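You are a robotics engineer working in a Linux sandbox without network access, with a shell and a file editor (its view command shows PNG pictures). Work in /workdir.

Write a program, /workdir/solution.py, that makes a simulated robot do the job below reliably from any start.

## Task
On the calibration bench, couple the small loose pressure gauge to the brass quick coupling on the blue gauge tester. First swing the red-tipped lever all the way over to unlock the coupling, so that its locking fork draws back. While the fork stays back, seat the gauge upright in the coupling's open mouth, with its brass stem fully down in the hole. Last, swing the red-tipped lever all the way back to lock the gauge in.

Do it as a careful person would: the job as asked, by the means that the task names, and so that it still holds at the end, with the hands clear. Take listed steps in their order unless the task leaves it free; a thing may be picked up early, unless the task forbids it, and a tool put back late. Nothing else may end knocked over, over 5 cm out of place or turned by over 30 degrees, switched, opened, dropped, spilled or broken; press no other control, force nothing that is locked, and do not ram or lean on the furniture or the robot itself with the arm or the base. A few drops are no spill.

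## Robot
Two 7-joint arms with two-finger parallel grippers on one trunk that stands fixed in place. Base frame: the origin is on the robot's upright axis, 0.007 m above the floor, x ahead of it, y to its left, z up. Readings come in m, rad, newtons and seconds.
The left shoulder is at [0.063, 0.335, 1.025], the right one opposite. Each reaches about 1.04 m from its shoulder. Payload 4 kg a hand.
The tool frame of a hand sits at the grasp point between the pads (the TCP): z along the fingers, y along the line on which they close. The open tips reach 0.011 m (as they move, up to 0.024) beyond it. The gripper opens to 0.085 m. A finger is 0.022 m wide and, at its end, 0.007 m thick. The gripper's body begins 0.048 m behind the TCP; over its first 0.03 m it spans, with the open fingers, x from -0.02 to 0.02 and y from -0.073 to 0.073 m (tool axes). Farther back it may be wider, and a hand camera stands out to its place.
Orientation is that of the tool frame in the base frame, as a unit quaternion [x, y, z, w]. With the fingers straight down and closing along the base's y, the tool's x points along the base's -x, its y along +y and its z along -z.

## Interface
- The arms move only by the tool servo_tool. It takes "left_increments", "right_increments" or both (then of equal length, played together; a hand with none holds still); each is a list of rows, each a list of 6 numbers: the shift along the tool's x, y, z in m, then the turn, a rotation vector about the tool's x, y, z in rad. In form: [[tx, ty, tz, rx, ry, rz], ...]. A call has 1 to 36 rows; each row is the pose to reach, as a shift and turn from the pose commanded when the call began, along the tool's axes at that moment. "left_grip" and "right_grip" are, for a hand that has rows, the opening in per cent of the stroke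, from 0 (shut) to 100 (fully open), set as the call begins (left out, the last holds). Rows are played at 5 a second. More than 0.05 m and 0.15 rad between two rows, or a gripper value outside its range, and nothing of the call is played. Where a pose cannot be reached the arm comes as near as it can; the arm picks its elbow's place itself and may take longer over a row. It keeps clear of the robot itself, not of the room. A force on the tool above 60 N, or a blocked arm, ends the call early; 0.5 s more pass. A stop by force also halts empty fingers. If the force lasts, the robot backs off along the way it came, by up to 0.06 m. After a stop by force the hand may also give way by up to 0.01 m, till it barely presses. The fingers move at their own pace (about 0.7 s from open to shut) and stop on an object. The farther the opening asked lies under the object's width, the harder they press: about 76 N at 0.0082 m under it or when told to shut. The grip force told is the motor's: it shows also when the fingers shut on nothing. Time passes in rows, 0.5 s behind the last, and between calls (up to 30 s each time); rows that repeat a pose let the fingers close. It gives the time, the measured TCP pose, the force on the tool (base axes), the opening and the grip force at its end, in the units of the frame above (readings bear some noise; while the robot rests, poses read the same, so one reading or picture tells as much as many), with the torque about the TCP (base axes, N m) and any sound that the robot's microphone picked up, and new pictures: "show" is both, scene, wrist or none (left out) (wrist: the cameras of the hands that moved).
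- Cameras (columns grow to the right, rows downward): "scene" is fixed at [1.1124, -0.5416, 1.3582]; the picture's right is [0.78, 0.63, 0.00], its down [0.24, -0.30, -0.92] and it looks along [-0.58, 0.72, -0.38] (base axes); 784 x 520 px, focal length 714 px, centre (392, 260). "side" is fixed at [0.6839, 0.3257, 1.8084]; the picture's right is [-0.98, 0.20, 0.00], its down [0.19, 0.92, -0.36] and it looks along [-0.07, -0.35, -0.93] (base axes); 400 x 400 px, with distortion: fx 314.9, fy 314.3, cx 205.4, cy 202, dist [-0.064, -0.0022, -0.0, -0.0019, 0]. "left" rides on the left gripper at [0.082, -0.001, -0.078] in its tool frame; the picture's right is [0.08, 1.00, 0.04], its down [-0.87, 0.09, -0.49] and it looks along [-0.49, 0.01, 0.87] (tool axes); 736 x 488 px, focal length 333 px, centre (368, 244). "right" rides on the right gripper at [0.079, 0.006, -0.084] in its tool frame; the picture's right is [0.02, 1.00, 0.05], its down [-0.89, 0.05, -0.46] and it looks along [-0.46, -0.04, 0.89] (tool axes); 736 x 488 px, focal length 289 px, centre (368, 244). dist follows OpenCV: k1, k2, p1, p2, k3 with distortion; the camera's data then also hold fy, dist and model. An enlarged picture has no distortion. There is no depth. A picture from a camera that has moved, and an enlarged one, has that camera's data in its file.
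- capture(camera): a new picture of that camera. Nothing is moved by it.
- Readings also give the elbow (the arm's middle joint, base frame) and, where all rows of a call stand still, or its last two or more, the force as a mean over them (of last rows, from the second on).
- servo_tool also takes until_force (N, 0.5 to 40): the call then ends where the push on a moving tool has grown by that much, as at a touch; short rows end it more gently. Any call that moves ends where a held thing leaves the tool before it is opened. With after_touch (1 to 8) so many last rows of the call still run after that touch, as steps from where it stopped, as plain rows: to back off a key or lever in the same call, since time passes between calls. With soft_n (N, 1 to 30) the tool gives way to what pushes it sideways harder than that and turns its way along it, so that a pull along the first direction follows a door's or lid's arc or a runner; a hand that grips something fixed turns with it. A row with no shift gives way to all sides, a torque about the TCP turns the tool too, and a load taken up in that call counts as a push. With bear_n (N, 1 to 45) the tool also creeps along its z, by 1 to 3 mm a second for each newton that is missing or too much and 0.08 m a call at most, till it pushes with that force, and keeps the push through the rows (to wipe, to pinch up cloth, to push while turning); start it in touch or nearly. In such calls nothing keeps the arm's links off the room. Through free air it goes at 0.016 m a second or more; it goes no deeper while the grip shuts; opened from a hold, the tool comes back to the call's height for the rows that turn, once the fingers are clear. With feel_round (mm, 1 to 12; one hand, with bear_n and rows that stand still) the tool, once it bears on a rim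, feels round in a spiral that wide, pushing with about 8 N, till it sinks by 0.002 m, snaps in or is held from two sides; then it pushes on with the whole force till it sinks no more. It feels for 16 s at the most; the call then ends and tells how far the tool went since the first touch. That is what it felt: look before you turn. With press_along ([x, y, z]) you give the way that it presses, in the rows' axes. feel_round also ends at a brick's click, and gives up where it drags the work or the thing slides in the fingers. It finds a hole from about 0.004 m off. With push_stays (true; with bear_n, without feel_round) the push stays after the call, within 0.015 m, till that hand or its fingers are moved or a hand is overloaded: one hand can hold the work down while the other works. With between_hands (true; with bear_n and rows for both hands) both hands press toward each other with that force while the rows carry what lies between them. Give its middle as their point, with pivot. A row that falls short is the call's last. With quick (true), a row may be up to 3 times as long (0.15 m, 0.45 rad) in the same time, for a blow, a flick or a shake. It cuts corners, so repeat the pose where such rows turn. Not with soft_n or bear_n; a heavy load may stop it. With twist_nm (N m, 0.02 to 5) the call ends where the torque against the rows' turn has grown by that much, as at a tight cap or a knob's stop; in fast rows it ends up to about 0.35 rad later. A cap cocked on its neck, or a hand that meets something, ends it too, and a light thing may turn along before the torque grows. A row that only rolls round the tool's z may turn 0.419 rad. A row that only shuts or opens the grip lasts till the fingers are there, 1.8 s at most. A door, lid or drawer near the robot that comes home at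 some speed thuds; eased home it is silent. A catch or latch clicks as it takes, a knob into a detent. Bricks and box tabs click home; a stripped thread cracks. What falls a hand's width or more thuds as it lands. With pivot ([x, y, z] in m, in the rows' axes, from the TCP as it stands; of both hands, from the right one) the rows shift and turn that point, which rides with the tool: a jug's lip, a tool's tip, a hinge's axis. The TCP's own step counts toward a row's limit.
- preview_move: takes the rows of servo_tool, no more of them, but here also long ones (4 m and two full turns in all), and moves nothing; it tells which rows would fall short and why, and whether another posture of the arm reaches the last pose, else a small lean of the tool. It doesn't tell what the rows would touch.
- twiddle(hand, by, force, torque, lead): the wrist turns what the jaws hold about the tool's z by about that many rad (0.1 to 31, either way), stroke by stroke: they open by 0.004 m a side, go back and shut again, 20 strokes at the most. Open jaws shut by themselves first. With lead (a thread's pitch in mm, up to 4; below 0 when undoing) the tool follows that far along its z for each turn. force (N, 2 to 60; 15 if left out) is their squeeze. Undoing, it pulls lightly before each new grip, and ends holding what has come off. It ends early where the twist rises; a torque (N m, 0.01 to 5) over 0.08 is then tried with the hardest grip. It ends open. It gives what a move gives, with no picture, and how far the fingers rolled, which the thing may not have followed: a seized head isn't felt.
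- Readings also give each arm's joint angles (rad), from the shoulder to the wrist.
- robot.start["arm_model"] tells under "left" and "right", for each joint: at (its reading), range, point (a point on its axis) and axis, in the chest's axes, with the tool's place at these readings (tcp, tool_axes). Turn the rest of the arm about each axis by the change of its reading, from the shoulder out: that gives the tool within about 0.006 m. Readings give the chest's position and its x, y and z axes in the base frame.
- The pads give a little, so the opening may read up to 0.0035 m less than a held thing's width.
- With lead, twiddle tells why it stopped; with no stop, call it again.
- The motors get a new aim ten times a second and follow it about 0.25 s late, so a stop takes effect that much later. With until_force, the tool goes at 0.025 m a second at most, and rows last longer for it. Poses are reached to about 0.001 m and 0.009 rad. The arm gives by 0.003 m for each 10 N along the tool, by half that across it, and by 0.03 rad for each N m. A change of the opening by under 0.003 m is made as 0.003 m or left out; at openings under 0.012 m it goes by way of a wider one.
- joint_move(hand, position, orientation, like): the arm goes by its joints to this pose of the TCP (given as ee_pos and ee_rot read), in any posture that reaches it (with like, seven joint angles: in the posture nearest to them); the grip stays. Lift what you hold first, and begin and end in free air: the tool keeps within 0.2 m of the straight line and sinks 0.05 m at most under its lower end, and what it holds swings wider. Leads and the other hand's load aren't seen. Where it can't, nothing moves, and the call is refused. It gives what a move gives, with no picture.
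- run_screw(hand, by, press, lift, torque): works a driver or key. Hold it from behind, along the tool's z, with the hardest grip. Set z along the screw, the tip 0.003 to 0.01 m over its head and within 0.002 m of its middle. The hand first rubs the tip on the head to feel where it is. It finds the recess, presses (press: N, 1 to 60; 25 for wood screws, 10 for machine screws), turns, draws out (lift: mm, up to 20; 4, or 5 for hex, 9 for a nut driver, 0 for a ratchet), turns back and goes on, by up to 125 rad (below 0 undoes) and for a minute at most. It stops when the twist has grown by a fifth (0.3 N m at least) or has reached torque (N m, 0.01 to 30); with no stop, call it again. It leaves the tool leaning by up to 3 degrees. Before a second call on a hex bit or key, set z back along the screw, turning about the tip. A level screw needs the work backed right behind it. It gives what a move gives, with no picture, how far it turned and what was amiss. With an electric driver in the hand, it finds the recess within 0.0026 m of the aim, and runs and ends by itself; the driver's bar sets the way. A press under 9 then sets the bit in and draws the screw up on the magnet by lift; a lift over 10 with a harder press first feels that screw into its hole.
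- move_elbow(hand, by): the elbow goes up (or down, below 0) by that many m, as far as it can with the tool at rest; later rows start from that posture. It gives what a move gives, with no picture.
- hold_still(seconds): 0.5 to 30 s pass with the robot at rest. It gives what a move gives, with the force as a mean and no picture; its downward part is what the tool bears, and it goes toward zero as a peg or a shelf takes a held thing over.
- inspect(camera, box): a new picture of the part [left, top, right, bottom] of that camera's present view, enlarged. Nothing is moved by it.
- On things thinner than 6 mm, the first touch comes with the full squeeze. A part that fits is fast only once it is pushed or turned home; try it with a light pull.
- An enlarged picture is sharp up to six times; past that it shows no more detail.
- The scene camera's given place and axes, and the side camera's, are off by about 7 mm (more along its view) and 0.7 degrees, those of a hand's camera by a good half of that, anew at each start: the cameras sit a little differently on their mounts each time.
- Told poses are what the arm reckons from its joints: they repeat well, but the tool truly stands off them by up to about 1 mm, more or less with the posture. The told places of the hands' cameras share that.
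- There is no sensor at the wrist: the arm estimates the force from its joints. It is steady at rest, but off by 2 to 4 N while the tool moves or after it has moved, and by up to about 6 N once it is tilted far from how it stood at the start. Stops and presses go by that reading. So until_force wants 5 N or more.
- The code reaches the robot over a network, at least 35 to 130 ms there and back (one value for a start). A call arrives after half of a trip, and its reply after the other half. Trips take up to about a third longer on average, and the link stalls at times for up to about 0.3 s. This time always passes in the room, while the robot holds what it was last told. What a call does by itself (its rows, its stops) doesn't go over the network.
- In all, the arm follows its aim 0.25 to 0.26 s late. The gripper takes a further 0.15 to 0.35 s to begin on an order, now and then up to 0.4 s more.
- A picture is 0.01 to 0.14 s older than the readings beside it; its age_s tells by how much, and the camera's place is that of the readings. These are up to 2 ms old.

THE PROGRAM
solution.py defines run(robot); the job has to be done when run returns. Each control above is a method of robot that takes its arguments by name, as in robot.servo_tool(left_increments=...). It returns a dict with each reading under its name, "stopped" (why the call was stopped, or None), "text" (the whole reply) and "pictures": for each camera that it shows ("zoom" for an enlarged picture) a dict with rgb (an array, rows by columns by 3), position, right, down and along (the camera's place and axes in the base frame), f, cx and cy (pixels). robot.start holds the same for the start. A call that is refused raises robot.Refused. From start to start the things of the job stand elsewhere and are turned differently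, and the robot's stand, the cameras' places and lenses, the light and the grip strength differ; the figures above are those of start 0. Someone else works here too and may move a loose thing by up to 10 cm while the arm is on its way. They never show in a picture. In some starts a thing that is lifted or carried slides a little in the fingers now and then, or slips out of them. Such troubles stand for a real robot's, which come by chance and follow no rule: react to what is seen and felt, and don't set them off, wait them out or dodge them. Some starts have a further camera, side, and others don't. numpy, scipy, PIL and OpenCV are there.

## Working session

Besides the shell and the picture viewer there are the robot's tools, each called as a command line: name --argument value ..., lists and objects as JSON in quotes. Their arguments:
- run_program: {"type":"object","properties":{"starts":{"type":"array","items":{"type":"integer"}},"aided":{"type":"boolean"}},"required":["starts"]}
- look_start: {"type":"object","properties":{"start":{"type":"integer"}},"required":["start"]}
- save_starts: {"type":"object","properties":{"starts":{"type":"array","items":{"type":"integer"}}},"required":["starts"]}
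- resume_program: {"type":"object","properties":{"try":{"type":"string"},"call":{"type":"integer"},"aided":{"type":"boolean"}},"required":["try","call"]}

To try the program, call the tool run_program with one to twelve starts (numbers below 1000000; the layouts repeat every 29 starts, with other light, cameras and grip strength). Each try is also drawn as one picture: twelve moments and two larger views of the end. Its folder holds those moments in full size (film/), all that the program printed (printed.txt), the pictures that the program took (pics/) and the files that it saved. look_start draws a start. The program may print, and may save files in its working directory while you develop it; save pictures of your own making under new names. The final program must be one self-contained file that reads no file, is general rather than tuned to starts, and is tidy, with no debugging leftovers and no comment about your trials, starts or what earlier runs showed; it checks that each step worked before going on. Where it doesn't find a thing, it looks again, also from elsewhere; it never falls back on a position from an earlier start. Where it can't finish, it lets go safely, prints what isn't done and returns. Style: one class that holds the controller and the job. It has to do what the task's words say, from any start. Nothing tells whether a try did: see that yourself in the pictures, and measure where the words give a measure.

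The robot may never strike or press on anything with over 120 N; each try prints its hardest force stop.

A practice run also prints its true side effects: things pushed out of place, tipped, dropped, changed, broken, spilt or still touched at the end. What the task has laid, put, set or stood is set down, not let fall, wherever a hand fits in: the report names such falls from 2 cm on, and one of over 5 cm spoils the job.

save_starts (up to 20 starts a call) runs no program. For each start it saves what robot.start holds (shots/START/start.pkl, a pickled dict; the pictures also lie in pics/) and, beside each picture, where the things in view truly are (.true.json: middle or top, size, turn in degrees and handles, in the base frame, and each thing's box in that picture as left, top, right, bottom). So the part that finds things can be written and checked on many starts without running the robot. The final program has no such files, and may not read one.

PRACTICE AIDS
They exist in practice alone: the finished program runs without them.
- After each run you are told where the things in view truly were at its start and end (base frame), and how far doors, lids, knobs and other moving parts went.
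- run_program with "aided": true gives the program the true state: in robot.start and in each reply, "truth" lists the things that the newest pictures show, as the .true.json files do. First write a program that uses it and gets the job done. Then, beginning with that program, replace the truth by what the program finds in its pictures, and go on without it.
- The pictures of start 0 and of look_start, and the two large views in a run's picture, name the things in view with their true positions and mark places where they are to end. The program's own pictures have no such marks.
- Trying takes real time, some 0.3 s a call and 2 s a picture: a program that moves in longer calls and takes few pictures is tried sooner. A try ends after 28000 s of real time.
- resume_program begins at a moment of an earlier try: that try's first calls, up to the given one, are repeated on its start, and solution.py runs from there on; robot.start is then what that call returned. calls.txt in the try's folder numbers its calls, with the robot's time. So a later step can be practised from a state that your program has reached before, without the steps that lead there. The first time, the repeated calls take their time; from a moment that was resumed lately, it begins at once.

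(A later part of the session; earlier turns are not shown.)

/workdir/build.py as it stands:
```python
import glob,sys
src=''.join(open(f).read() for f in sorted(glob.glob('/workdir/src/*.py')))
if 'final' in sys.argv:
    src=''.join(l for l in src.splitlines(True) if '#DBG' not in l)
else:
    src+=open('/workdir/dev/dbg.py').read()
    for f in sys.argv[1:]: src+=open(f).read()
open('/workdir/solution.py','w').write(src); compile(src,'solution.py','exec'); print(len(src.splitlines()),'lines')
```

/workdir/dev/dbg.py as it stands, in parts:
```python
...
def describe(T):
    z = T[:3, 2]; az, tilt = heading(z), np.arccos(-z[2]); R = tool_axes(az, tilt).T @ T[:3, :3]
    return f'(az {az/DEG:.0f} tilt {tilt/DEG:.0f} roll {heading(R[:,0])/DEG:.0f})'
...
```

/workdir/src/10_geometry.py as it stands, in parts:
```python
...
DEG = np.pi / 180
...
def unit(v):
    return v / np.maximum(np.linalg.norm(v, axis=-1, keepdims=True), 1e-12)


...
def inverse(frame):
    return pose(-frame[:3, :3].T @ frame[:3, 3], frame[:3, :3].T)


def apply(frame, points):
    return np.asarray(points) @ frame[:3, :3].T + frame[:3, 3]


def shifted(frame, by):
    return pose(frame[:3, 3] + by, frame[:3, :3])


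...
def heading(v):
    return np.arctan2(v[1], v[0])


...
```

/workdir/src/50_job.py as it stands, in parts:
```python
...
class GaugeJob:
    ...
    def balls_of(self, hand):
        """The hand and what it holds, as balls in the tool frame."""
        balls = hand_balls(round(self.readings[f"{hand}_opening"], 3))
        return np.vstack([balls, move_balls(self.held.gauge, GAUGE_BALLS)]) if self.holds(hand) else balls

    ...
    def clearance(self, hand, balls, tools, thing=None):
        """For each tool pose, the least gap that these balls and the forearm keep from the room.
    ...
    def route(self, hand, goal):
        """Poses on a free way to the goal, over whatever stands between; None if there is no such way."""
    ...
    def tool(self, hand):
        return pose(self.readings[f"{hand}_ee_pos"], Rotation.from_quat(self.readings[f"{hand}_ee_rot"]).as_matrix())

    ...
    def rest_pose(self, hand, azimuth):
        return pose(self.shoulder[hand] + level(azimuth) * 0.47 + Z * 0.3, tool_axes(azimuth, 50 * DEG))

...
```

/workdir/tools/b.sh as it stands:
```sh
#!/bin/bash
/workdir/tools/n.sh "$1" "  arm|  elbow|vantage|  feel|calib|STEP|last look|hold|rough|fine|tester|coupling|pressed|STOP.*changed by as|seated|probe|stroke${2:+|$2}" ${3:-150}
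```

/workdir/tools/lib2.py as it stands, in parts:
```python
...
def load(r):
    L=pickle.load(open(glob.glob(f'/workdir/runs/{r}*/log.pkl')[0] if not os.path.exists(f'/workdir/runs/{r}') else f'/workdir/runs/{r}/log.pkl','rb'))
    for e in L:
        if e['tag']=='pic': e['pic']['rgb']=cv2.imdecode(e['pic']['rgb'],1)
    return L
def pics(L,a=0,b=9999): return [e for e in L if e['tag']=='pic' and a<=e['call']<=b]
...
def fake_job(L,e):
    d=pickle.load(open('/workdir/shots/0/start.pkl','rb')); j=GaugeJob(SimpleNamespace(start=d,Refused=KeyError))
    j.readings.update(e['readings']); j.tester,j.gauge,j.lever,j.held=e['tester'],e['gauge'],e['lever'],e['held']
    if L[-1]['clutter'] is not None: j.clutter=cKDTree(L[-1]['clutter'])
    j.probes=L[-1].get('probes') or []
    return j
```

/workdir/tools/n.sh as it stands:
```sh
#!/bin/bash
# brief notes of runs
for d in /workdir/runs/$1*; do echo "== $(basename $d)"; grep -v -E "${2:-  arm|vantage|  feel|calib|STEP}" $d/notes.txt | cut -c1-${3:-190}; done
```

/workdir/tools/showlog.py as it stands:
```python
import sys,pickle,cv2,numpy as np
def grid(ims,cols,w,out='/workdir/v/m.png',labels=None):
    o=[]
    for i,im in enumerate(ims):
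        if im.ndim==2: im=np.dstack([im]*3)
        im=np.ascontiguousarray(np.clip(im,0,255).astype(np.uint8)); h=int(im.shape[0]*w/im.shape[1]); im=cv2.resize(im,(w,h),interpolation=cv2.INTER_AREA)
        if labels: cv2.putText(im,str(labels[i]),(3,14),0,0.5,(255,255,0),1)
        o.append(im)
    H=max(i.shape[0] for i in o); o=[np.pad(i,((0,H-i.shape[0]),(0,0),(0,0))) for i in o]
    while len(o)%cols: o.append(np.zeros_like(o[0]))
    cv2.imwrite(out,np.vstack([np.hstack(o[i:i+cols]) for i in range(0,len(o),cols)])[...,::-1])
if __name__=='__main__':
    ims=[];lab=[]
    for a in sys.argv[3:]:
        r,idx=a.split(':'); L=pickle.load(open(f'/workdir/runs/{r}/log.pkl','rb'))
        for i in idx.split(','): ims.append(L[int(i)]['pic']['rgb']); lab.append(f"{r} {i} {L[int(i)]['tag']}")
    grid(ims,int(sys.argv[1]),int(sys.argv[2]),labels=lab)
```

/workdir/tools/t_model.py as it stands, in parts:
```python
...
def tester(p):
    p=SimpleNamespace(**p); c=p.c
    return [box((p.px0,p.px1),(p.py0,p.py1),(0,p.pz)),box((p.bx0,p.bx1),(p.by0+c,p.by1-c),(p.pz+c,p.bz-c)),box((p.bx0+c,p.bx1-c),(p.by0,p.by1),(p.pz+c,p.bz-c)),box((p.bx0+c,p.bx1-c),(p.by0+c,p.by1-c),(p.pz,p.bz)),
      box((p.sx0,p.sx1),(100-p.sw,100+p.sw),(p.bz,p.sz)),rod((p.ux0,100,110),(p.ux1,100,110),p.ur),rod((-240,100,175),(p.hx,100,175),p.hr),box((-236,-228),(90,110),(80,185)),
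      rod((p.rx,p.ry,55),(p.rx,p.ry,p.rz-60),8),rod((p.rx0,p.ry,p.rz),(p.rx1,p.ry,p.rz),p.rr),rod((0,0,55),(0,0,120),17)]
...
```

run_program --starts '[213,207,200,202,204,205,208,211]' --aided true

```text
start 213: the program ran to its end; ended at 562 s after 285 calls; force stops 0; side effects: none; picture: runs/033_start213/film.png
truly, at the start (base frame, m): gauge comparator port lock middle [0.816, -0.02, 0.95], turned to 80.0 degrees (shut 0.0, open 80.0); pressure gauge middle [0.657, -0.069, 0.91], turned -4.0 degrees; gauge comparator test port top [0.853, 0.034, 0.959], turned -94.0 degrees; temperature probe middle [0.659, -0.262, 0.937], turned -94.0 degrees; gauge comparator screw pump middle [0.606, 0.153, 1.001], turned to -0.0 degrees (shut 0.0, open 3600.0); temperature probe middle [0.653, -0.332, 0.937], turned -94.0 degrees; temperature probe middle [0.648, -0.402, 0.937], turned -94.0 degrees; dry block calibrator power switch middle [0.779, -0.3, 0.909], turned to -0.0 degrees (shut 0.0, open 56.0)
truly, at the end (base frame, m): gauge comparator port lock middle [0.816, -0.02, 0.95], turned to 80.0 degrees (shut 0.0, open 80.0); pressure gauge middle [0.853, 0.034, 1.01], turned -24.0 degrees; gauge comparator test port top [0.853, 0.034, 0.959], turned -94.0 degrees; temperature probe middle [0.648, -0.402, 0.937], turned -94.0 degrees; temperature probe middle [0.653, -0.332, 0.937], turned -94.0 degrees; temperature probe middle [0.659, -0.262, 0.937], turned -94.0 degrees; gauge comparator screw pump middle [0.606, 0.153, 1.001], turned to -0.0 degrees (shut 0.0, open 3600.0)
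truly, parts that move: gauge comparator port lock turns from 0 (shut) to 80 (open) degrees: 80 at the start, -0 to 80 on the way, 80 at the end; gauge comparator screw pump turns from 0 (shut) to 3600 (open) degrees: -0 at the start, -0 to -0 on the way, -0 at the end; dry block calibrator power switch turns from 0 (shut) to 56 (open) degrees: -0 at the start, -0 to -0 on the way, -0 at the end; dry block calibrator heat knob turns from 0 (shut) to 120 (open) degrees: 0 at the start, 0 to 0 on the way, 0 at the end; gauge comparator locking fork slides from 0 (shut) to 18 (open) mm: 18 at the start, -0 to 18 on the way, 18 at the end; gauge comparator vent valve turns from 0 (shut) to 90 (open) degrees: 0 at the start, 0 to 0 on the way, 0 at the end; calibration bench gauges drawer slides from 0 (shut) to 326 (open) mm: 0 at the start, 0 to 0 on the way, 0 at the end; calibration bench sensors drawer slides from 0 (shut) to 326 (open) mm: 0 at the start, 0 to 0 on the way, 0 at the end

start 207: the program ran to its end; ended at 355 s after 207 calls; force stops 0; side effects: none; picture: runs/033_start207/film.png
truly, at the start (base frame, m): gauge comparator port lock middle [0.887, 0.018, 0.944], turned to 80.0 degrees (shut 0.0, open 80.0); pressure gauge middle [0.847, -0.135, 0.905], turned -41.0 degrees; gauge comparator test port top [0.914, 0.077, 0.954], turned -84.0 degrees; gauge comparator screw pump middle [0.651, 0.151, 0.996], turned to -0.0 degrees (shut 0.0, open 3600.0); temperature probe middle [0.761, -0.315, 0.932], turned -96.0 degrees; temperature probe middle [0.805, -0.229, 0.932], turned -86.0 degrees; gauge comparator vent valve middle [0.778, 0.275, 0.922], turned to 0.0 degrees (shut 0.0, open 90.0); temperature probe middle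 [0.768, -0.387, 0.932], turned -75.0 degrees
truly, at the end (base frame, m): gauge comparator port lock middle [0.887, 0.018, 0.944], turned to 80.0 degrees (shut 0.0, open 80.0); pressure gauge middle [0.915, 0.076, 1.005], turned -15.0 degrees; gauge comparator test port top [0.914, 0.077, 0.954], turned -84.0 degrees; temperature probe middle [0.768, -0.387, 0.932], turned -75.0 degrees; temperature probe middle [0.761, -0.315, 0.932], turned -96.0 degrees
truly, parts that move: gauge comparator port lock turns from 0 (shut) to 80 (open) degrees: 80 at the start, -0 to 80 on the way, 80 at the end; gauge comparator screw pump turns from 0 (shut) to 3600 (open) degrees: -0 at the start, -0 to -0 on the way, -0 at the end; gauge comparator vent valve turns from 0 (shut) to 90 (open) degrees: 0 at the start, 0 to 0 on the way, 0 at the end; dry block calibrator power switch turns from 0 (shut) to 56 (open) degrees: -0 at the start, -0 to -0 on the way, -0 at the end; gauge comparator locking fork slides from 0 (shut) to 18 (open) mm: 18 at the start, -0 to 18 on the way, 18 at the end; dry block calibrator heat knob turns from 0 (shut) to 120 (open) degrees: 0 at the start, 0 to 0 on the way, 0 at the end; calibration bench gauges drawer slides from 0 (shut) to 326 (open) mm: 61 at the start, 61 to 61 on the way, 61 at the end; calibration bench sensors drawer slides from 0 (shut) to 326 (open) mm: 0 at the start, 0 to 0 on the way, 0 at the end

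start 200: the program ran to its end; ended at 353 s after 181 calls; force stops 0; side effects: none; picture: runs/033_start200/film.png
truly, at the start (base frame, m): gauge comparator port lock middle [0.8, 0.067, 0.942], turned to 80.0 degrees (shut 0.0, open 80.0); pressure gauge middle [0.797, -0.026, 0.902], turned -52.0 degrees; gauge comparator test port top [0.83, 0.124, 0.951], turned -88.0 degrees; gauge comparator screw pump middle [0.572, 0.214, 0.994], turned to -0.0 degrees (shut 0.0, open 3600.0); temperature probe middle [0.654, -0.159, 0.929], turned -84.0 degrees; temperature probe middle [0.645, -0.274, 0.929], turned -125.0 degrees; gauge comparator vent valve middle [0.706, 0.329, 0.919], turned to 0.0 degrees (shut 0.0, open 90.0); temperature probe middle [0.694, -0.235, 0.929], turned -102.0 degrees
truly, at the end (base frame, m): gauge comparator port lock middle [0.8, 0.067, 0.942], turned to 80.0 degrees (shut 0.0, open 80.0); pressure gauge middle [0.83, 0.124, 1.002], turned -18.0 degrees; gauge comparator test port top [0.83, 0.124, 0.951], turned -88.0 degrees; temperature probe middle [0.645, -0.274, 0.929], turned -125.0 degrees; gauge comparator screw pump middle [0.572, 0.214, 0.994], turned to -0.0 degrees (shut 0.0, open 3600.0); temperature probe middle [0.694, -0.235, 0.929], turned -102.0 degrees; temperature probe middle [0.654, -0.159, 0.929], turned -84.0 degrees
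truly, parts that move: gauge comparator port lock turns from 0 (shut) to 80 (open) degrees: 80 at the start, -0 to 80 on the way, 80 at the end; gauge comparator screw pump turns from 0 (shut) to 3600 (open) degrees: -0 at the start, -0 to -0 on the way, -0 at the end; gauge comparator vent valve turns from 0 (shut) to 90 (open) degrees: 0 at the start, 0 to 0 on the way, 0 at the end; dry block calibrator power switch turns from 0 (shut) to 56 (open) degrees: -0 at the start, -0 to -0 on the way, -0 at the end; dry block calibrator heat knob turns from 0 (shut) to 120 (open) degrees: 0 at the start, 0 to 0 on the way, 0 at the end; gauge comparator locking fork slides from 0 (shut) to 18 (open) mm: 18 at the start, -0 to 18 on the way, 18 at the end; calibration bench gauges drawer slides from 0 (shut) to 326 (open) mm: 37.9 at the start, 37.9 to 37.9 on the way, 37.9 at the end; calibration bench sensors drawer slides from 0 (shut) to 326 (open) mm: 0 at the start, 0 to 0 on the way, 0 at the end

start 202: the program ran to its end; ended at 396 s after 207 calls; force stops 0; side effects: none; picture: runs/033_start202/film.png
truly, at the start (base frame, m): gauge comparator port lock middle [0.892, -0.089, 0.933], turned to 80.0 degrees (shut 0.0, open 80.0); pressure gauge middle [0.927, -0.222, 0.893], turned 136.0 degrees; gauge comparator test port top [0.929, -0.036, 0.942], turned -94.0 degrees; temperature probe middle [0.714, -0.28, 0.92], turned -79.0 degrees; gauge comparator screw pump middle [0.682, 0.084, 0.984], turned to -0.0 degrees (shut 0.0, open 3600.0); temperature probe middle [0.702, -0.403, 0.92], turned -109.0 degrees
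truly, at the end (base frame, m): gauge comparator port lock middle [0.892, -0.089, 0.933], turned to 80.0 degrees (shut 0.0, open 80.0); pressure gauge middle [0.929, -0.035, 0.993], turned 115.0 degrees; gauge comparator test port top [0.929, -0.036, 0.942], turned -94.0 degrees; temperature probe middle [0.702, -0.403, 0.92], turned -109.0 degrees; temperature probe middle [0.716, -0.5, 0.92], turned -100.0 degrees; temperature probe middle [0.714, -0.28, 0.92], turned -79.0 degrees
truly, parts that move: gauge comparator port lock turns from 0 (shut) to 80 (open) degrees: 80 at the start, -0 to 80 on the way, 80 at the end; gauge comparator screw pump turns from 0 (shut) to 3600 (open) degrees: -0 at the start, -0 to -0 on the way, -0 at the end; dry block calibrator power switch turns from 0 (shut) to 56 (open) degrees: -0 at the start, -0 to -0 on the way, -0 at the end; dry block calibrator heat knob turns from 0 (shut) to 120 (open) degrees: 0 at the start, 0 to 0 on the way, 0 at the end; gauge comparator locking fork slides from 0 (shut) to 18 (open) mm: 18 at the start, 0 to 18 on the way, 18 at the end; calibration bench gauges drawer slides from 0 (shut) to 326 (open) mm: 56 at the start, 56 to 56 on the way, 56 at the end; gauge comparator vent valve turns from 0 (shut) to 90 (open) degrees: 0 at the start, 0 to 0 on the way, 0 at the end; calibration bench sensors drawer slides from 0 (shut) to 326 (open) mm: 0 at the start, 0 to 0 on the way, 0 at the end

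start 204: the program ran to its end; ended at 424 s after 210 calls; force stops 0; side effects: none; picture: runs/033_start204/film.png
truly, at the start (base frame, m): gauge comparator port lock middle [0.812, 0.179, 0.933], turned to 80.0 degrees (shut 0.0, open 80.0); pressure gauge middle [0.838, 0.128, 0.893], turned 21.0 degrees; gauge comparator test port top [0.841, 0.237, 0.942], turned -86.0 degrees; gauge comparator screw pump middle [0.58, 0.321, 0.984], turned to -0.0 degrees (shut 0.0, open 3600.0); temperature probe middle [0.691, -0.083, 0.92], turned -86.0 degrees; temperature probe middle [0.696, -0.153, 0.92], turned -86.0 degrees; temperature probe middle [0.7, -0.223, 0.92], turned -86.0 degrees
truly, at the end (base frame, m): gauge comparator port lock middle [0.812, 0.179, 0.933], turned to 80.0 degrees (shut 0.0, open 80.0); pressure gauge middle [0.841, 0.238, 0.993], turned -6.0 degrees; gauge comparator test port top [0.841, 0.237, 0.942], turned -86.0 degrees; gauge comparator screw pump middle [0.58, 0.321, 0.984], turned to -0.0 degrees (shut 0.0, open 3600.0); temperature probe middle [0.7, -0.223, 0.92], turned -86.0 degrees
truly, parts that move: gauge comparator port lock turns from 0 (shut) to 80 (open) degrees: 80 at the start, 0 to 80 on the way, 80 at the end; gauge comparator screw pump turns from 0 (shut) to 3600 (open) degrees: -0 at the start, -0 to -0 on the way, -0 at the end; gauge comparator locking fork slides from 0 (shut) to 18 (open) mm: 18 at the start, 0 to 18 on the way, 18 at the end; gauge comparator vent valve turns from 0 (shut) to 90 (open) degrees: 0 at the start, 0 to 0 on the way, 0 at the end; dry block calibrator power switch turns from 0 (shut) to 56 (open) degrees: -0 at the start, -0 to -0 on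 the way, -0 at the end; dry block calibrator heat knob turns from 0 (shut) to 120 (open) degrees: 0 at the start, 0 to 0 on the way, 0 at the end; calibration bench gauges drawer slides from 0 (shut) to 326 (open) mm: 0 at the start, 0 to 0 on the way, 0 at the end; calibration bench sensors drawer slides from 0 (shut) to 326 (open) mm: 0 at the start, 0 to 0 on the way, 0 at the end

start 205: the program ran to its end; ended at 409 s after 215 calls; force stops 0; side effects: none; picture: runs/033_start205/film.png
truly, at the start (base frame, m): gauge comparator port lock middle [0.855, -0.12, 0.934], turned to 80.0 degrees (shut 0.0, open 80.0); pressure gauge middle [0.714, -0.054, 0.894], turned -121.0 degrees; gauge comparator test port top [0.893, -0.068, 0.943], turned -96.0 degrees; gauge comparator screw pump middle [0.65, 0.058, 0.985], turned to -0.0 degrees (shut 0.0, open 3600.0); temperature probe middle [0.662, -0.35, 0.921], turned -117.0 degrees
truly, at the end (base frame, m): gauge comparator port lock middle [0.855, -0.12, 0.934], turned to 80.0 degrees (shut 0.0, open 80.0); pressure gauge middle [0.895, -0.068, 0.994], turned -166.0 degrees; gauge comparator test port top [0.893, -0.068, 0.943], turned -96.0 degrees; temperature probe middle [0.662, -0.35, 0.921], turned -117.0 degrees; temperature probe middle [0.692, -0.532, 0.921], turned -94.0 degrees; temperature probe middle [0.708, -0.393, 0.921], turned -141.0 degrees
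truly, parts that move: gauge comparator port lock turns from 0 (shut) to 80 (open) degrees: 80 at the start, 0 to 80 on the way, 80 at the end; gauge comparator screw pump turns from 0 (shut) to 3600 (open) degrees: -0 at the start, -0 to -0 on the way, -0 at the end; dry block calibrator power switch turns from 0 (shut) to 56 (open) degrees: -0 at the start, -0 to -0 on the way, -0 at the end; dry block calibrator heat knob turns from 0 (shut) to 120 (open) degrees: 0 at the start, 0 to 0 on the way, 0 at the end; gauge comparator locking fork slides from 0 (shut) to 18 (open) mm: 18 at the start, 0 to 18 on the way, 18 at the end; calibration bench gauges drawer slides from 0 (shut) to 326 (open) mm: 56 at the start, 56 to 56 on the way, 56 at the end; gauge comparator vent valve turns from 0 (shut) to 90 (open) degrees: 0 at the start, 0 to 0 on the way, 0 at the end; calibration bench sensors drawer slides from 0 (shut) to 326 (open) mm: 0 at the start, 0 to 0 on the way, 0 at the end

start 208: the program ran to its end; ended at 394 s after 214 calls; force stops 0; side effects: none; picture: runs/033_start208/film.png
truly, at the start (base frame, m): gauge comparator port lock middle [0.902, 0.056, 0.943], turned to 80.0 degrees (shut 0.0, open 80.0); pressure gauge middle [0.908, -0.093, 0.903], turned 143.0 degrees; gauge comparator test port top [0.939, 0.11, 0.952], turned -94.0 degrees; gauge comparator screw pump middle [0.691, 0.227, 0.994], turned to -0.0 degrees (shut 0.0, open 3600.0); temperature probe middle [0.714, -0.247, 0.93], turned -53.0 degrees; temperature probe middle [0.73, -0.145, 0.93], turned -93.0 degrees; temperature probe middle [0.743, -0.384, 0.93], turned -128.0 degrees
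truly, at the end (base frame, m): gauge comparator port lock middle [0.902, 0.056, 0.943], turned to 80.0 degrees (shut 0.0, open 80.0); pressure gauge middle [0.938, 0.11, 1.003], turned 176.0 degrees; gauge comparator test port top [0.939, 0.11, 0.952], turned -94.0 degrees; temperature probe middle [0.743, -0.384, 0.93], turned -128.0 degrees; temperature probe middle [0.714, -0.247, 0.93], turned -53.0 degrees; gauge comparator screw pump middle [0.691, 0.227, 0.994], turned to -0.0 degrees (shut 0.0, open 3600.0)
truly, parts that move: gauge comparator port lock turns from 0 (shut) to 80 (open) degrees: 80 at the start, -0 to 80 on the way, 80 at the end; gauge comparator screw pump turns from 0 (shut) to 3600 (open) degrees: -0 at the start, -0 to -0 on the way, -0 at the end; dry block calibrator power switch turns from 0 (shut) to 56 (open) degrees: -0 at the start, -0 to -0 on the way, -0 at the end; dry block calibrator heat knob turns from 0 (shut) to 120 (open) degrees: 0 at the start, 0 to 0 on the way, 0 at the end; gauge comparator locking fork slides from 0 (shut) to 18 (open) mm: 18 at the start, -0 to 18 on the way, 18 at the end; calibration bench gauges drawer slides from 0 (shut) to 326 (open) mm: 54.8 at the start, 54.8 to 54.8 on the way, 54.8 at the end; gauge comparator vent valve turns from 0 (shut) to 90 (open) degrees: 0 at the start, 0 to 0 on the way, 0 at the end; vibration calibrator power switch turns from 0 (shut) to 56 (open) degrees: -0 at the start, -0 to -0 on the way, -0 at the end

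start 211: the program ran to its end; ended at 347 s after 189 calls; force stops 0; side effects: none; picture: runs/033_start211/film.png
truly, at the start (base frame, m): gauge comparator port lock middle [0.86, 0.025, 0.94], turned to 80.0 degrees (shut 0.0, open 80.0); pressure gauge middle [0.732, -0.092, 0.9], turned 22.0 degrees; gauge comparator test port top [0.894, 0.08, 0.949], turned -91.0 degrees; temperature probe middle [0.709, -0.177, 0.927], turned -61.0 degrees; temperature probe middle [0.696, -0.298, 0.927], turned -106.0 degrees; gauge comparator screw pump middle [0.64, 0.184, 0.991], turned to -0.0 degrees (shut 0.0, open 3600.0); temperature probe middle [0.723, -0.402, 0.927], turned -70.0 degrees
truly, at the end (base frame, m): gauge comparator port lock middle [0.86, 0.025, 0.94], turned to 80.0 degrees (shut 0.0, open 80.0); pressure gauge middle [0.893, 0.08, 1.0], turned 60.0 degrees; gauge comparator test port top [0.894, 0.08, 0.949], turned -91.0 degrees; temperature probe middle [0.723, -0.402, 0.927], turned -70.0 degrees; temperature probe middle [0.696, -0.298, 0.927], turned -106.0 degrees; gauge comparator screw pump middle [0.64, 0.184, 0.991], turned to -0.0 degrees (shut 0.0, open 3600.0)
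truly, parts that move: gauge comparator port lock turns from 0 (shut) to 80 (open) degrees: 80 at the start, -0 to 80 on the way, 80 at the end; gauge comparator screw pump turns from 0 (shut) to 3600 (open) degrees: -0 at the start, -0 to -0 on the way, -0 at the end; dry block calibrator power switch turns from 0 (shut) to 56 (open) degrees: -0 at the start, -0 to -0 on the way, -0 at the end; dry block calibrator heat knob turns from 0 (shut) to 120 (open) degrees: 0 at the start, 0 to 0 on the way, 0 at the end; gauge comparator locking fork slides from 0 (shut) to 18 (open) mm: 18 at the start, -0 to 18 on the way, 18 at the end; calibration bench gauges drawer slides from 0 (shut) to 326 (open) mm: 54.6 at the start, 54.6 to 54.6 on the way, 54.6 at the end; gauge comparator vent valve turns from 0 (shut) to 90 (open) degrees: 0 at the start, 0 to 0 on the way, 0 at the end; calibration bench sensors drawer slides from 0 (shut) to 326 (open) mm: 0 at the start, 0 to 0 on the way, 0 at the end
```

```bash
cd /workdir; bash tools/b.sh 033 "load|pick" 125; grep -h -A1 pressed runs/031_*/notes.txt runs/033_*/notes.txt | grep load | cut -c1-90
```

```text
== 033_start200
154/84 TWIST -39.1 0.0164 (az -52 tilt 50 roll -0)
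202/116 held 0.458 at [-0.7 -0.4 201.8] tilt 0.174 yaw 162.3 off [-0.8 -0.7 -0.5] foot [-0.9 -0.7 -0.5] stem 0.32 | err [-0.1
== 033_start202
216/122 held 0.604 at [-0.7 -0.1 203.6] tilt 0.171 yaw -64.7 off [-0.7 2.5 1.2] foot [-0.4 2.4 1.2] stem 0.365 | err [-0.5 0.
235/130 SETBACK the left hand has no free way back
== 033_start204
151/82 TWIST -42.5 0.00582 (az 21 tilt 27 roll -0)
206/113 held 0.581 at [1.0 1.1 201.9] tilt 42.3 yaw 173.8 off [0.7 -0.7 1.5] foot [46.2 -5.6 19.1] stem 0.367 | err [0.1 -0.3
223/123 held 0.554 at [-0.6 -0.6 202.7] tilt 0.304 yaw 173.9 off [-0.7 -0.1 0.4] foot [-0.3 -0.1 0.4] stem 0.38 | err [0.6 -0
== 033_start205
53/33 SHORT 10 right hand would fall short: row 7, 8, 9, 10 (row 7: the arm would meet the robot's body; short by 0.017 m and
72/45 SHORT 14 right hand would fall short: row 13, 14 (row 13: joint 3, 7 at its end (1 is at the shoulder); short by 0.019 
195/107 TWIST 26.4 0.0133 (az 57 tilt 86 roll 0)
264/143 held 0.486 at [4.5 -0.2 195.0] tilt 26.5 yaw 14.1 off [3.5 2.0 -8.4] foot [-26.0 -5.5 -1.3] stem 0.289 | err [-0.6 1.
276/153 held 0.536 at [-0.5 0.2 202.0] tilt 0.184 yaw 14.1 off [-0.2 -0.2 -1.1] foot [0.0 -0.2 -1.1] stem 0.372 | err [-0.1 0
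== 033_start207
136/80 TWIST 32.2 0.0133 (az -41 tilt 92 roll 0)
145/84 NO WAY left
149/85 NO WAY left
149/85 SHUN left (az -41 tilt 92 roll 0)
238/143 held 0.453 at [1.4 2.3 200.5] tilt 0.265 yaw 165.5 off [1.2 2.0 -0.1] foot [1.2 2.0 -0.1] stem 0.345 | err [0.2 0.9 0
== 033_start208
170/88 TWIST -26.0 0.00295 (az -37 tilt 54 roll -0)
209/113 NO WAY right
227/123 held 0.661 at [2.0 -0.0 202.1] tilt 25.8 yaw -3.7 off [2.0 -0.7 -0.1] foot [31.6 -2.6 6.7] stem 0.412 | err [-0.3 0.0
238/132 held 0.566 at [0.3 -0.1 201.9] tilt 0.16 yaw -3.8 off [-0.3 0.1 -0.2] foot [-0.2 0.1 -0.2] stem 0.383 | err [-0.7 0.6
== 033_start211
217/120 held 0.525 at [1.2 0.4 201.3] tilt 0.0908 yaw -120.6 off [0.7 -0.4 -1.3] foot [0.7 -0.0 -1.3] stem 0.386 | err [0.3 0
== 033_start213
34/24 SHORT 13 right hand would fall short: row 11, 12, 13 (row 11: joint 1 at its end (1 is at the shoulder); short by 0.004
193/96 TWIST -28.5 0.0123 (az -4 tilt 21 roll 0)
248/128 held 0.578 at [0.5 0.5 202.8] tilt 28.5 yaw 155.6 off [0.4 0.2 0.7] foot [29.9 -13.3 8.9] stem 0.415 | err [-0.1 -0.2
248/129 SHORT 2 left hand would fall short: row 1, 2 (row 1: joint 4 at its end (1 is at the shoulder); short by 0.004 m and 
251/130 SHUN left (az -25 tilt 21 roll -0)
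268/134 aside 2.4 [-170.0 -200.0 68.0] (az -40 tilt 21 roll -0)
407/217 held 0.578 at [-0.1 -1.0 200.6] tilt 2.0 yaw 155.6 off [-0.1 0.1 -0.3] foot [1.8 -0.8 -0.3] stem 0.369 | err [0.4 0.4
405/224 load 0.589 at [-0.9 -0.8 168.7] tilt 0.337 yaw -75.7 off [-0.6 0.1 0.9] foot [-0.6
488/272 load 0.534 at [0.5 -0.8 168.7] tilt 0.241 yaw -115.7 off [1.1 -0.3 0.7] foot [1.1 
364/209 load 0.442 at [0.2 -0.5 167.5] tilt 0.446 yaw 166.6 off [0.3 -0.1 -0.4] foot [0.3 
333/175 load 0.641 at [-0.3 -0.6 168.0] tilt 0.0151 yaw -16.1 off [-0.1 0.0 0.1] foot [-0.
323/174 load 0.49 at [0.1 -0.6 168.4] tilt 0.391 yaw -131.8 off [0.4 -0.7 0.3] foot [0.4 -
352/187 load 0.408 at [-0.4 -0.0 167.8] tilt 0.316 yaw -154.5 off [-0.1 -0.0 -0.3] foot [-
296/173 load 0.505 at [1.1 -0.1 166.8] tilt 0.308 yaw -16.6 off [1.1 -0.3 -0.9] foot [1.1 
344/181 load 0.436 at [-0.4 0.6 167.4] tilt 0.157 yaw -3.6 off [-0.2 0.0 -0.7] foot [-0.2 
210/120 load 0.519 at [0.8 0.2 168.0] tilt 0.312 yaw 162.3 off [-0.3 0.1 -0.1] foot [-0.3 
224/126 load 0.565 at [1.8 -1.0 169.0] tilt 0.543 yaw -64.5 off [1.1 -2.1 1.2] foot [1.1 -
230/127 load 0.473 at [0.0 -0.0 168.4] tilt 0.304 yaw 173.9 off [0.1 0.0 0.3] foot [0.1 0.
283/157 load 0.457 at [-0.0 0.4 168.2] tilt 0.47 yaw 14.1 off [-0.2 -0.0 0.2] foot [-0.2 -
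245/147 load 0.467 at [0.1 -0.3 167.7] tilt 0.691 yaw 165.4 off [-0.2 0.1 -0.1] foot [-0.2
246/136 load 0.56 at [-0.8 -0.3 167.8] tilt 0.094 yaw -3.8 off [-0.2 0.0 -0.2] foot [-0.2 
225/124 load 0.585 at [-0.5 0.3 167.7] tilt 0.416 yaw -120.7 off [0.2 -0.1 0.2] foot [0.2 
415/221 load 0.572 at [-0.2 0.2 167.9] tilt 0.303 yaw 155.8 off [-0.2 0.1 -0.5] foot [-0.2
```

```bash
cd /workdir; cat src/30_finders.py; python3 build.py final; python3 -m pyflakes solution.py; awk 'length>120{print FILENAME":"FNR": "length}' solution.py; grep -n ndimage solution.py; head -5 solution.py
```

```text
# ---------------------------------------------------------------- finding the things

def grid_of(*ranges):
    return np.stack(np.meshgrid(*ranges), -1).reshape(-1, len(ranges))


def camera_correction(views, tool):
    """How a hand's camera truly sits, from its views of the open fingers, and how well they fit."""
    pads = pad_edges()

    def edges_of(frame, _):
        return move_edges(frame, pads)

    fits = [fit_pose(views, edges_of, tool @ pose(0.004 * way), SHIFT, (0.003, 0.0015, 0.0008, 0.0004))
            for way in (0 * X, X, -X, Y, -Y, Z, -Z)]
    seen, share = fit_pose(views, edges_of, best_of(fits)[0], ANY_WAY, (0.0004, 0.0002, 0.0001))
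    camera = views[0].frame
    return inverse(camera) @ tool @ inverse(seen) @ camera, share


def search_tester(views):
    """The tester's frame and how well it fits: a brass coupling at its place on a blue body."""
    blue = grid_of(np.linspace(-105, 60, 6), (-38, -10, 20, 50, 160, 190, 240), 57) / 1000
    other = np.vstack([grid_of(np.linspace(-150, 120, 6), (-95, 300), 5), grid_of((-150, 150), (0, 200), 5),
                       grid_of(np.linspace(-200, 10, 8), 100, 120)]) / 1000
    brass = np.array([(0, 0, 80), (0, 0, 100), (0, 30, 80), (0, 30, 95), (11, 200, 90), (11, 200, 130)]) / 1000
    red = np.array([apply(lever_frame(np.eye(4), angle * DEG), np.outer((0.048, 0.055, 0.062), Z))
                    for angle in range(0, 81, 10)])
    origins = [at_height(view, ray, bench + 0.09) - Z * 0.09 + shift
               for view in views for bench in np.arange(0.72, 0.99, 0.02)
               for ray in brass_rays(view, bench + 0.09, 0.012, 0.09)
               for shift in grid_of((-0.015, 0, 0.015), (-0.025, -0.01, 0.005), 0)]
    origins = np.reshape(origins, (-1, 3))
    around = grid_of((-0.05, 0, 0.05), (-0.05, 0, 0.05), 0.057)
    origins = origins[colour_share(views, "blue", origins[:, None] + around) > 0.2]
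    guesses = []
    for yaw in np.arange(-90, 91, 5) * DEG if len(origins) else ():
        def share(colour, points):
            return colour_share(views, colour, origins[:, None] + points @ turn(-Z * yaw))

        score = (share("blue", blue) - share("blue", other) + share("brass", brass)
                 + 0.5 * np.max([share("red", tip) for tip in red], axis=0))
        guesses.append((pose(origins[score.argmax()], turn(Z * yaw)), score.max()))
    edges_of = visible_edges(FIXED_PARTS + COUPLING, 0.012)
    return best_of([fit_pose(views, edges_of, guess, UPRIGHT, (0.012, 0.008, 0.005, 0.003, 0.002, 0.0015))
                    for guess, score in sorted(guesses, key=lambda guess: -guess[1])[:3] if score > 0.9])


def mouth_edges(tester, view):
    """The edges round the coupling's mouth, for fit_pose."""
    return np.vstack([visible_edges(SLEEVE, 0.001)(tester, view), outline(placed(tester, HOLE), view.eye, 0.001)])


def search_lever(views, tester):
    """The lever's angle and the share of its tip that is seen red there."""
    angles = np.arange(-10, 91) * DEG
    tip = grid_of((-0.005, 0, 0.005), 0, np.linspace(0.043, 0.067, 7))
    redness = colour_share(views, "red", np.array([apply(lever_frame(tester, a), tip) for a in angles]))
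    edges_of = visible_edges(LEVER, 0.002)
    near = angles[redness >= 0.8 * redness.max()]
    support = [edge_support(views, edges_of, lever_frame(tester, angle), 0.0007) for angle in near]
    return near[np.argmax(support)], redness.max()


def edge_support(views, edges_of, frame, blur):
    return fit_pose(views, edges_of, frame, FIXED, [blur])[1]


def edge_pixels(view):
    return cv2.Canny(view.smooth.astype(np.uint8), 25, 50, L2gradient=True) > 0


def clutter_points(views, bench):
    """Points on the edges of what stands on the bench, from the height at which the views agree."""
    heights = bench + np.arange(-0.06, 0.32, 0.004)
    patch = grid_of((-2, 0, 2), (-2, 0, 2))
    clouds = []
    for view in views:
        pixels = np.argwhere(edge_pixels(view) & (view.free_depth > 1))[::2, ::-1]
        pixels = (pixels[in_frame(view, pixels, 3), None] + patch).astype(np.float32)[:30000]
        own, rays = cv2.remap(view.smooth, pixels, None, cv2.INTER_LINEAR), ray_through(view, pixels)
        costs = []
        for height in heights:
            points, misses = at_height(view, rays, height), []
            for other in views:
                if other is not view:
                    miss = own - cv2.remap(other.smooth, project(other, points).astype(np.float32), None,
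                                           cv2.INTER_LINEAR, borderValue=(999, 999, 999))
                    misses.append(np.abs(miss).reshape(len(miss), -1).mean(1))
            costs.append(np.sort(misses, axis=0)[:3].mean(0))
        best, costs = np.argmin(costs, axis=0), np.array(costs)
        rival = np.where(np.abs(np.arange(len(heights))[:, None] - best) > 4, costs, np.inf).min(0)
        sure = (costs.min(0) < 0.7 * rival) & (costs.min(0) < 4 + 0.4 * own.std(1).mean(1))
        clouds.append(at_height(view, rays[:, 4], heights[best, None])[sure & (heights[best] > bench + 0.008)])
    points = np.vstack(clouds)
    witnesses = sum(cKDTree(cloud).query(points)[0] < 0.005 for cloud in clouds)
    return points[witnesses >= 3]


def search_probes(views, places):
    """The frames of the probes that stand at any of these places."""
    hits, count = 0, 2
    for view in views:
        fronts = places + 0.018 * unit((view.eye - places) * (1, 1, 0))
        where, shown = sight_of(view, fronts[:, None] + grid_of(0, (-0.008, 0.008), (0.12, 0.127, 0.134)))
        hits, count = hits + (view.pale[where] & shown).sum(1), count + shown.sum(1)
    places = places[np.argsort(-hits / count)[:np.count_nonzero(hits > 0.4 * count)]]
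    probes = []
    while len(places):
        probe, share = fit_pose(views, visible_edges(PROBE_HEAD, 0.005), pose(places[0]), SHIFT[:2],
                                (0.005, 0.003, 0.0015))
        note("probe", share, probe[:3, 3] * 1000)  #DBG
        if share > 0.27:
            probes.append(probe)
        places = places[np.linalg.norm(places - places[0], axis=1) > 0.035]
    return probes


def edge_nearness(view, width):
    """For eight directions, how much nearer than its neighbours each pixel is to an edge of it."""
    du, dv = view.slopes
    across = np.arctan2(2 * (du * dv).sum(2), (du ** 2 - dv ** 2).sum(2)) / 2
    edges, maps = edge_pixels(view), []
    for way in np.arange(8) * np.pi / 8:
        others = ~(edges & (np.abs(np.cos(across - way)) < 0.34))
        near = np.exp(-0.5 * (np.minimum(cv2.distanceTransform(others.astype(np.uint8), cv2.DIST_L2, 3), 999)
                              / width) ** 2)
        maps.append(near - 0.7 * cv2.blur(near, (int(16 * width),) * 2))
    return np.dstack(maps)


def likeliest_cases(views, centres, normals):
    """Of many places and directions for the gauge's case, a few whose rims lie best on edges."""
    score = np.zeros(len(centres))
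    angle = np.arange(24) * 150 * DEG + np.arange(24) // 12 * 15 * DEG
    side = np.repeat([1.0, -1.0], 12)
    for view in views if len(centres) else ():
        nearness = edge_nearness(view, max(1.0, 0.003 * view.f / max(np.median(depth_in(view, centres)), 0.15)))
        for part in np.array_split(np.arange(len(centres)), len(centres) // 4000 + 1):
            normal = normals[part, None]
            across = unit(np.cross(normal, (0.3, 0.5, 0.81)))
            out = across * np.cos(angle)[:, None] + np.cross(normal, across) * np.sin(angle)[:, None]
            face = normal * side[:, None]
            rim = centres[part, None] + out * CASE_RADIUS + face * CASE_DEPTH / 2
            way = project(view, rim + np.cross(normal, out) * 1e-3) - project(view, rim)
            way = np.rint(np.arctan2(way[..., 1], way[..., 0]) * 8 / np.pi).astype(int) % 8
            where, shown = sight_of(view, rim)
            shown &= np.maximum(*(np.einsum("...i,...i", v, view.eye - rim) for v in (out, face))) > 0
            score[part] += (nearness[(*where, way)] * shown).sum(1) / np.maximum(shown.sum(1), 14)
        keep = np.argsort(-score)[:max(len(score) // 4, 20000)]
        centres, normals, score = centres[keep], normals[keep], score[keep]
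    cases = []
    while len(centres) and len(cases) < 6:
        across = unit(np.cross(normals[0], (0.01, 0.02, 1)))
        cases.append(pose(centres[0], np.column_stack([across, normals[0], np.cross(across, normals[0])])))
        apart = (np.linalg.norm(centres - centres[0], axis=1) > 0.02) | (np.abs(normals @ normals[0]) < 0.8)
        centres, normals = centres[apart], normals[apart]
    return cases


def resting_cases(places):
    """Middles and normals of the case where the gauge stands, leans or lies at these places."""
    sideways = [level(yaw) for yaw in np.arange(12) * 15 * DEG]
    rests = [(height, normal) for height in (STEM_END, CASE_RADIUS) for normal in sideways]
    rests.append((CASE_DEPTH / 2, Z))
    return (np.vstack([places + Z * height for height, _ in rests]),
            np.repeat([normal for _, normal in rests], len(places), axis=0))


def cases_by_brass(views, bench, on_tester):
    """Middles and normals of the case all round each small brass thing that three views agree on."""
    stems = np.vstack([at_height(view, brass_rays(view, bench, 0.003, 0.03), height)
                       for view in views for height in bench + np.arange(0, 0.15, 0.004)])
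    stems = stems[distance_to(on_tester, stems) > 0.002]
    stems = stems[colour_share(views, "brass", stems[:, None]) >= 0.5]
    stems = stems[sum(sight_of(view, stems)[1] for view in views) >= 3]
    axes = Rotation.random(5000, random_state=0).as_matrix()
    centres = []
    while len(stems) and len(centres) < 12:
        near = np.linalg.norm(stems - stems[0], axis=1) < 0.02
        centres.append(stems[near].mean(0) + axes[:, :, 2] * np.linspace(0.044, 0.064, len(axes))[:, None])
        stems = stems[~near]
    return np.reshape(centres, (-1, 3)), np.tile(axes[:, :, 1], (len(centres), 1))


def fit_case(views, rough, screens, blurs=(0.003, 0.002, 0.001, 0.0005)):
    """The frame of the gauge's case, whichever way its dial faces, and how well it fits."""
    edges_of = visible_edges(CASE, 0.003, screens)
    fits = [fit_pose(views, edges_of, rough @ pose(axes=turn(Z * flip)), ANY_WAY, blurs) for flip in (0, np.pi)]
    return max(fits, key=lambda fit: fit[1] + dial_evidence(views, fit[0]))


def dial_evidence(views, case):
    """Above zero if the views show marks on the dial's side of this case and none on its back."""
    face = np.array([radius * turn(Y * angle) @ X
                     for radius, angle in grid_of(np.arange(0.008, 0.025, 0.002), np.arange(0, 360, 12) * DEG)])
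    evidence = 0.0
    for view in views:
        facing = unit(apply(inverse(case), view.eye))[1]
        where, shown = sight_of(view, apply(case, face + Y * np.sign(facing) * CASE_DEPTH / 2))
        marked = np.hypot(*(np.linalg.norm(slope[where], axis=1) for slope in view.slopes)) > 6
        if abs(facing) > 0.25 and shown.any():
            evidence += facing * (min(marked[shown].mean(), 0.3) - 0.15)
    return evidence / len(views)


def fit_stem(views, case, screens, free=ANY_WAY):
    """The gauge's frame, found by turning its case till the stem fits, and how well the stem fits."""
    frames = np.array([case @ pose(axes=turn(Y * spin)) for spin in np.arange(0, 360, 1.5) * DEG])
    stem = np.outer((-0.041, -0.046, -0.051, -0.064, -0.066), Z)
    brass = colour_share(views, "brass", np.array([apply(frame, stem) for frame in frames]))
    edges_of = visible_edges(STEM, 0.001, [*screens, *placed(case, CASE)])
    gauge, _ = best_of([(frame, edge_support(views, edges_of, frame, 0.0008) + 0.2 * share)
                        for frame, share in zip(frames, brass) if share > 0.3 * brass.max()])
    if gauge is None:
        return case, 0.0
    gauge, _ = fit_pose(views, visible_edges(CASE + STEM, 0.001, screens), gauge, free, (0.0008, 0.0005, 0.0003))
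    return gauge, edge_support(views, edges_of, gauge, 0.0005)


def upright(frame):
    """The frame with its z axis up and its y axis as nearly kept as can be."""
    return pose(frame[:3, 3], turn(Z * (heading(frame[:3, 1]) - np.pi / 2)))
1537 lines
solution.py:1363: 124
7:from scipy import ndimage
from contextlib import suppress
from functools import cache
from types import SimpleNamespace
import cv2
python3.13: No module named pyflakes
```

```bash
cd /workdir; sed -n '/^19[0-9]\//,/^26[0-9]\//p' runs/033_start202/notes.txt | cut -c1-170 | head -40; echo; grep -B6 -A4 "NO WAY" runs/033_start208/notes.txt | cut -c1-150; grep -h -c "blocked" runs/03*/notes.txt | tr '\n' ' '; grep -h "blocked" runs/0[23]*/notes.txt | cut -c1-150
```

```text
191/104 load 0.685 at [14.5 -183.7 128.6] tilt 0.157 yaw -43.5 off [0.1 1.2 2.9] foot [0.1 1.2 2.9] | err [0.8 -1.5 1.0] tilt 0 yaw 137.0
196/107   arm right [0.4 1.0 0.2 0.6 -0.1 0.7 0.2] elbow z 125.3 off 0.533 0.116
196/109 load 0.683 at [-4.3 -2.1 221.4] tilt 0.115 yaw -64.5 off [1.0 0.8 1.3] foot [1.0 0.8 1.3] | err [0.4 -1.0 1.8] tilt 0 yaw 115.0
198/111 vantage left -25.2 36.0 0.432 cost 0.707 0.825
204/115   arm left [0.7 0.3 0.3 2.0 0.4 -0.3 -0.4] elbow z 143.1 off 1.0 0.109
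204/116 vantage left 22.8 25.0 0.23 cost 1.4 2.8
214/120   elbow left 0.122 [1.3 1.1 1.0 1.5 1.5 0.2 -2.4] 122.0 0.741
216/121   arm left [1.1 1.2 0.6 0.9 1.1 0.7 -2.0] elbow z 116.1 off 0.963 0.353
216/122 coupling 0.631 [928.1 -35.9 842.5] -4.5 err [-0.9 0.0 0.5] 0.0454 lever 0 1 true 0.1
216/122 held 0.604 at [-0.7 -0.1 203.6] tilt 0.171 yaw -64.7 off [-0.7 2.5 1.2] foot [-0.4 2.4 1.2] stem 0.365 | err [-0.5 0.0 0.1] tilt 0 yaw 115.0
224/124 pressed [0.5 0.9 -0.2] [2.4 4.6 5.8] [0.9 -0.0 1.0]
224/126 load 0.565 at [1.8 -1.0 169.0] tilt 0.543 yaw -64.5 off [1.1 -2.1 1.2] foot [1.1 -2.1 1.2] | err [0.9 -2.0 1.5] tilt 0 yaw 115.0
235/130 SETBACK the left hand has no free way back
253/139 STEP seating the gauge
253/139 vantage right 17.5 36.0 0.27 cost 0.0016 0.00706
260/143   arm right [0.3 0.6 0.0 1.8 0.0 -0.4 -0.0] elbow z 137.9 off 0.586 0.305

196/103   arm left [0.5 0.9 0.3 1.2 -0.5 -0.3 0.2] elbow z 127.9 off 1.5 0.356
196/105 load 0.462 at [4.0 0.0 220.1] tilt 0.0794 yaw -4.2 off [2.6 -0.2 -1.3] foot [2.6 -0.2 -1.3] | err [-6.6 1.9 -2.7] tilt 26 yaw 176.0
198/107 vantage right 61.8 36.0 0.338 cost 0.376 0.617
209/112   elbow right 0.104 [-0.1 0.8 -0.2 1.2 -1.2 0.7 1.7] 131.5 2.9
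209/112   arm right [-0.1 0.8 -0.2 1.2 -1.2 0.7 1.7] elbow z 131.5 off 2.9 0.34
209/113 vantage right 13.8 14.0 0.338 cost 1.3 2.4
209/113 NO WAY right
216/117   arm right [-0.1 -0.2 0.0 1.5 -0.0 1.0 0.0] elbow z 144.0 off 0.915 0.2
225/121   elbow right 0.117 [-2.2 -0.4 -2.6 2.2 -0.2 -0.7 -0.1] 140.9 2.1
227/122   arm right [-2.2 -1.0 -2.6 1.9 -0.4 -1.1 -0.3] elbow z 125.6 off 3.1 0.249
227/123 coupling 0.482 [938.3 110.7 852.1] -3.9 err [-0.8 0.6 0.1] 0.125 lever 0 1 true 0
0 0 0 0 0 0 0 0 0 0 0 0 0 0 0 0 0 0 0 0 0 0 0 0 0 0 0 206/106 STOP stopped in row 6 (left hand): the arm was blocked; the commanded pose  [1.8 4.1 0.5]
327/173 STOP stopped in row 6 (right hand): the arm was blocked; the commanded pose [-0.6 -4.6 2.4]
562/305 STOP stopped in row 2 (left hand): the arm was blocked (arm near the other  [-1.6 1.0 -0.1]
```

```bash
cd /workdir; cat > /tmp/b.py <<'EOF'
exec(open('/workdir/tools/lib2.py').read())
L=load('033_start202')
for c in (122,126):
    e=pics(L,c,c)[0]; j=fake_job(L,e); hand='left'
    az=0.5*heading(j.tester[:3,3])+12*DEG; goal=j.rest_pose(hand,az)
    b=j.balls_of(hand); T=j.tool(hand)
    print(c,describe(T),apply(inverse(j.tester),T[:3,3]),j.clearance(hand,b,[T,goal]),j.clearance(hand,b,[T,goal],'gauge'), j.route(hand,goal) is not None)
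    for name,w in (('up',Z),('back',-T[:3,2]),('direct',unit(goal[:3,3]-T[:3,3]))):
        P=[shifted(T,w*d) for d in np.arange(0,0.2,0.02)]
        print(name,(j.clearance(hand,b,P)*1000).round(),(j.clearance(hand,b,P,'gauge')*1000).round())
EOF
python3 /tmp/b.py
```

```text
122 (az 8 tilt 77 roll -0) [-0.1377 -0.1059  0.1127] [0.0374 0.392 ] [0.0374 0.4133] False
up [  37.   27.   13.   -2.  -16.  -33.  -50.  -67.  -84. -103.] [ 37.  37.  38.  45.  57.  72.  89. 106. 124. 142.]
back [ 37.  34.  25.  17.   8.  -1.  -9. -16. -25. -37.] [37. 38. 38. 38. 42. 51. 63. 71. 81. 92.]
direct [37. 31. 22. 15. 10.  7.  8. 11. 17. 15.] [37. 54. 70. 75. 65. 55. 41. 27. 17. 15.]
126 (az 8 tilt 77 roll -0) [-0.1377 -0.1084  0.1146] [0.0148 0.3999] [0.0375 0.4128] False
up [  15.    1.  -13.  -25.  -37.  -47.  -66.  -81.  -96. -114.] [ 38.  38.  39.  46.  58.  73.  89. 107. 125. 143.]
back [ 15.  22.  19.  11.   3.  -6. -14. -21. -29. -41.] [38. 38. 38. 38. 43. 51. 63. 72. 81. 93.]
direct [ 15.   3.  -7. -15. -19. -20. -18. -12.  -5.  -1.] [38. 54. 70. 78. 68. 58. 43. 30. 20. 17.]
```

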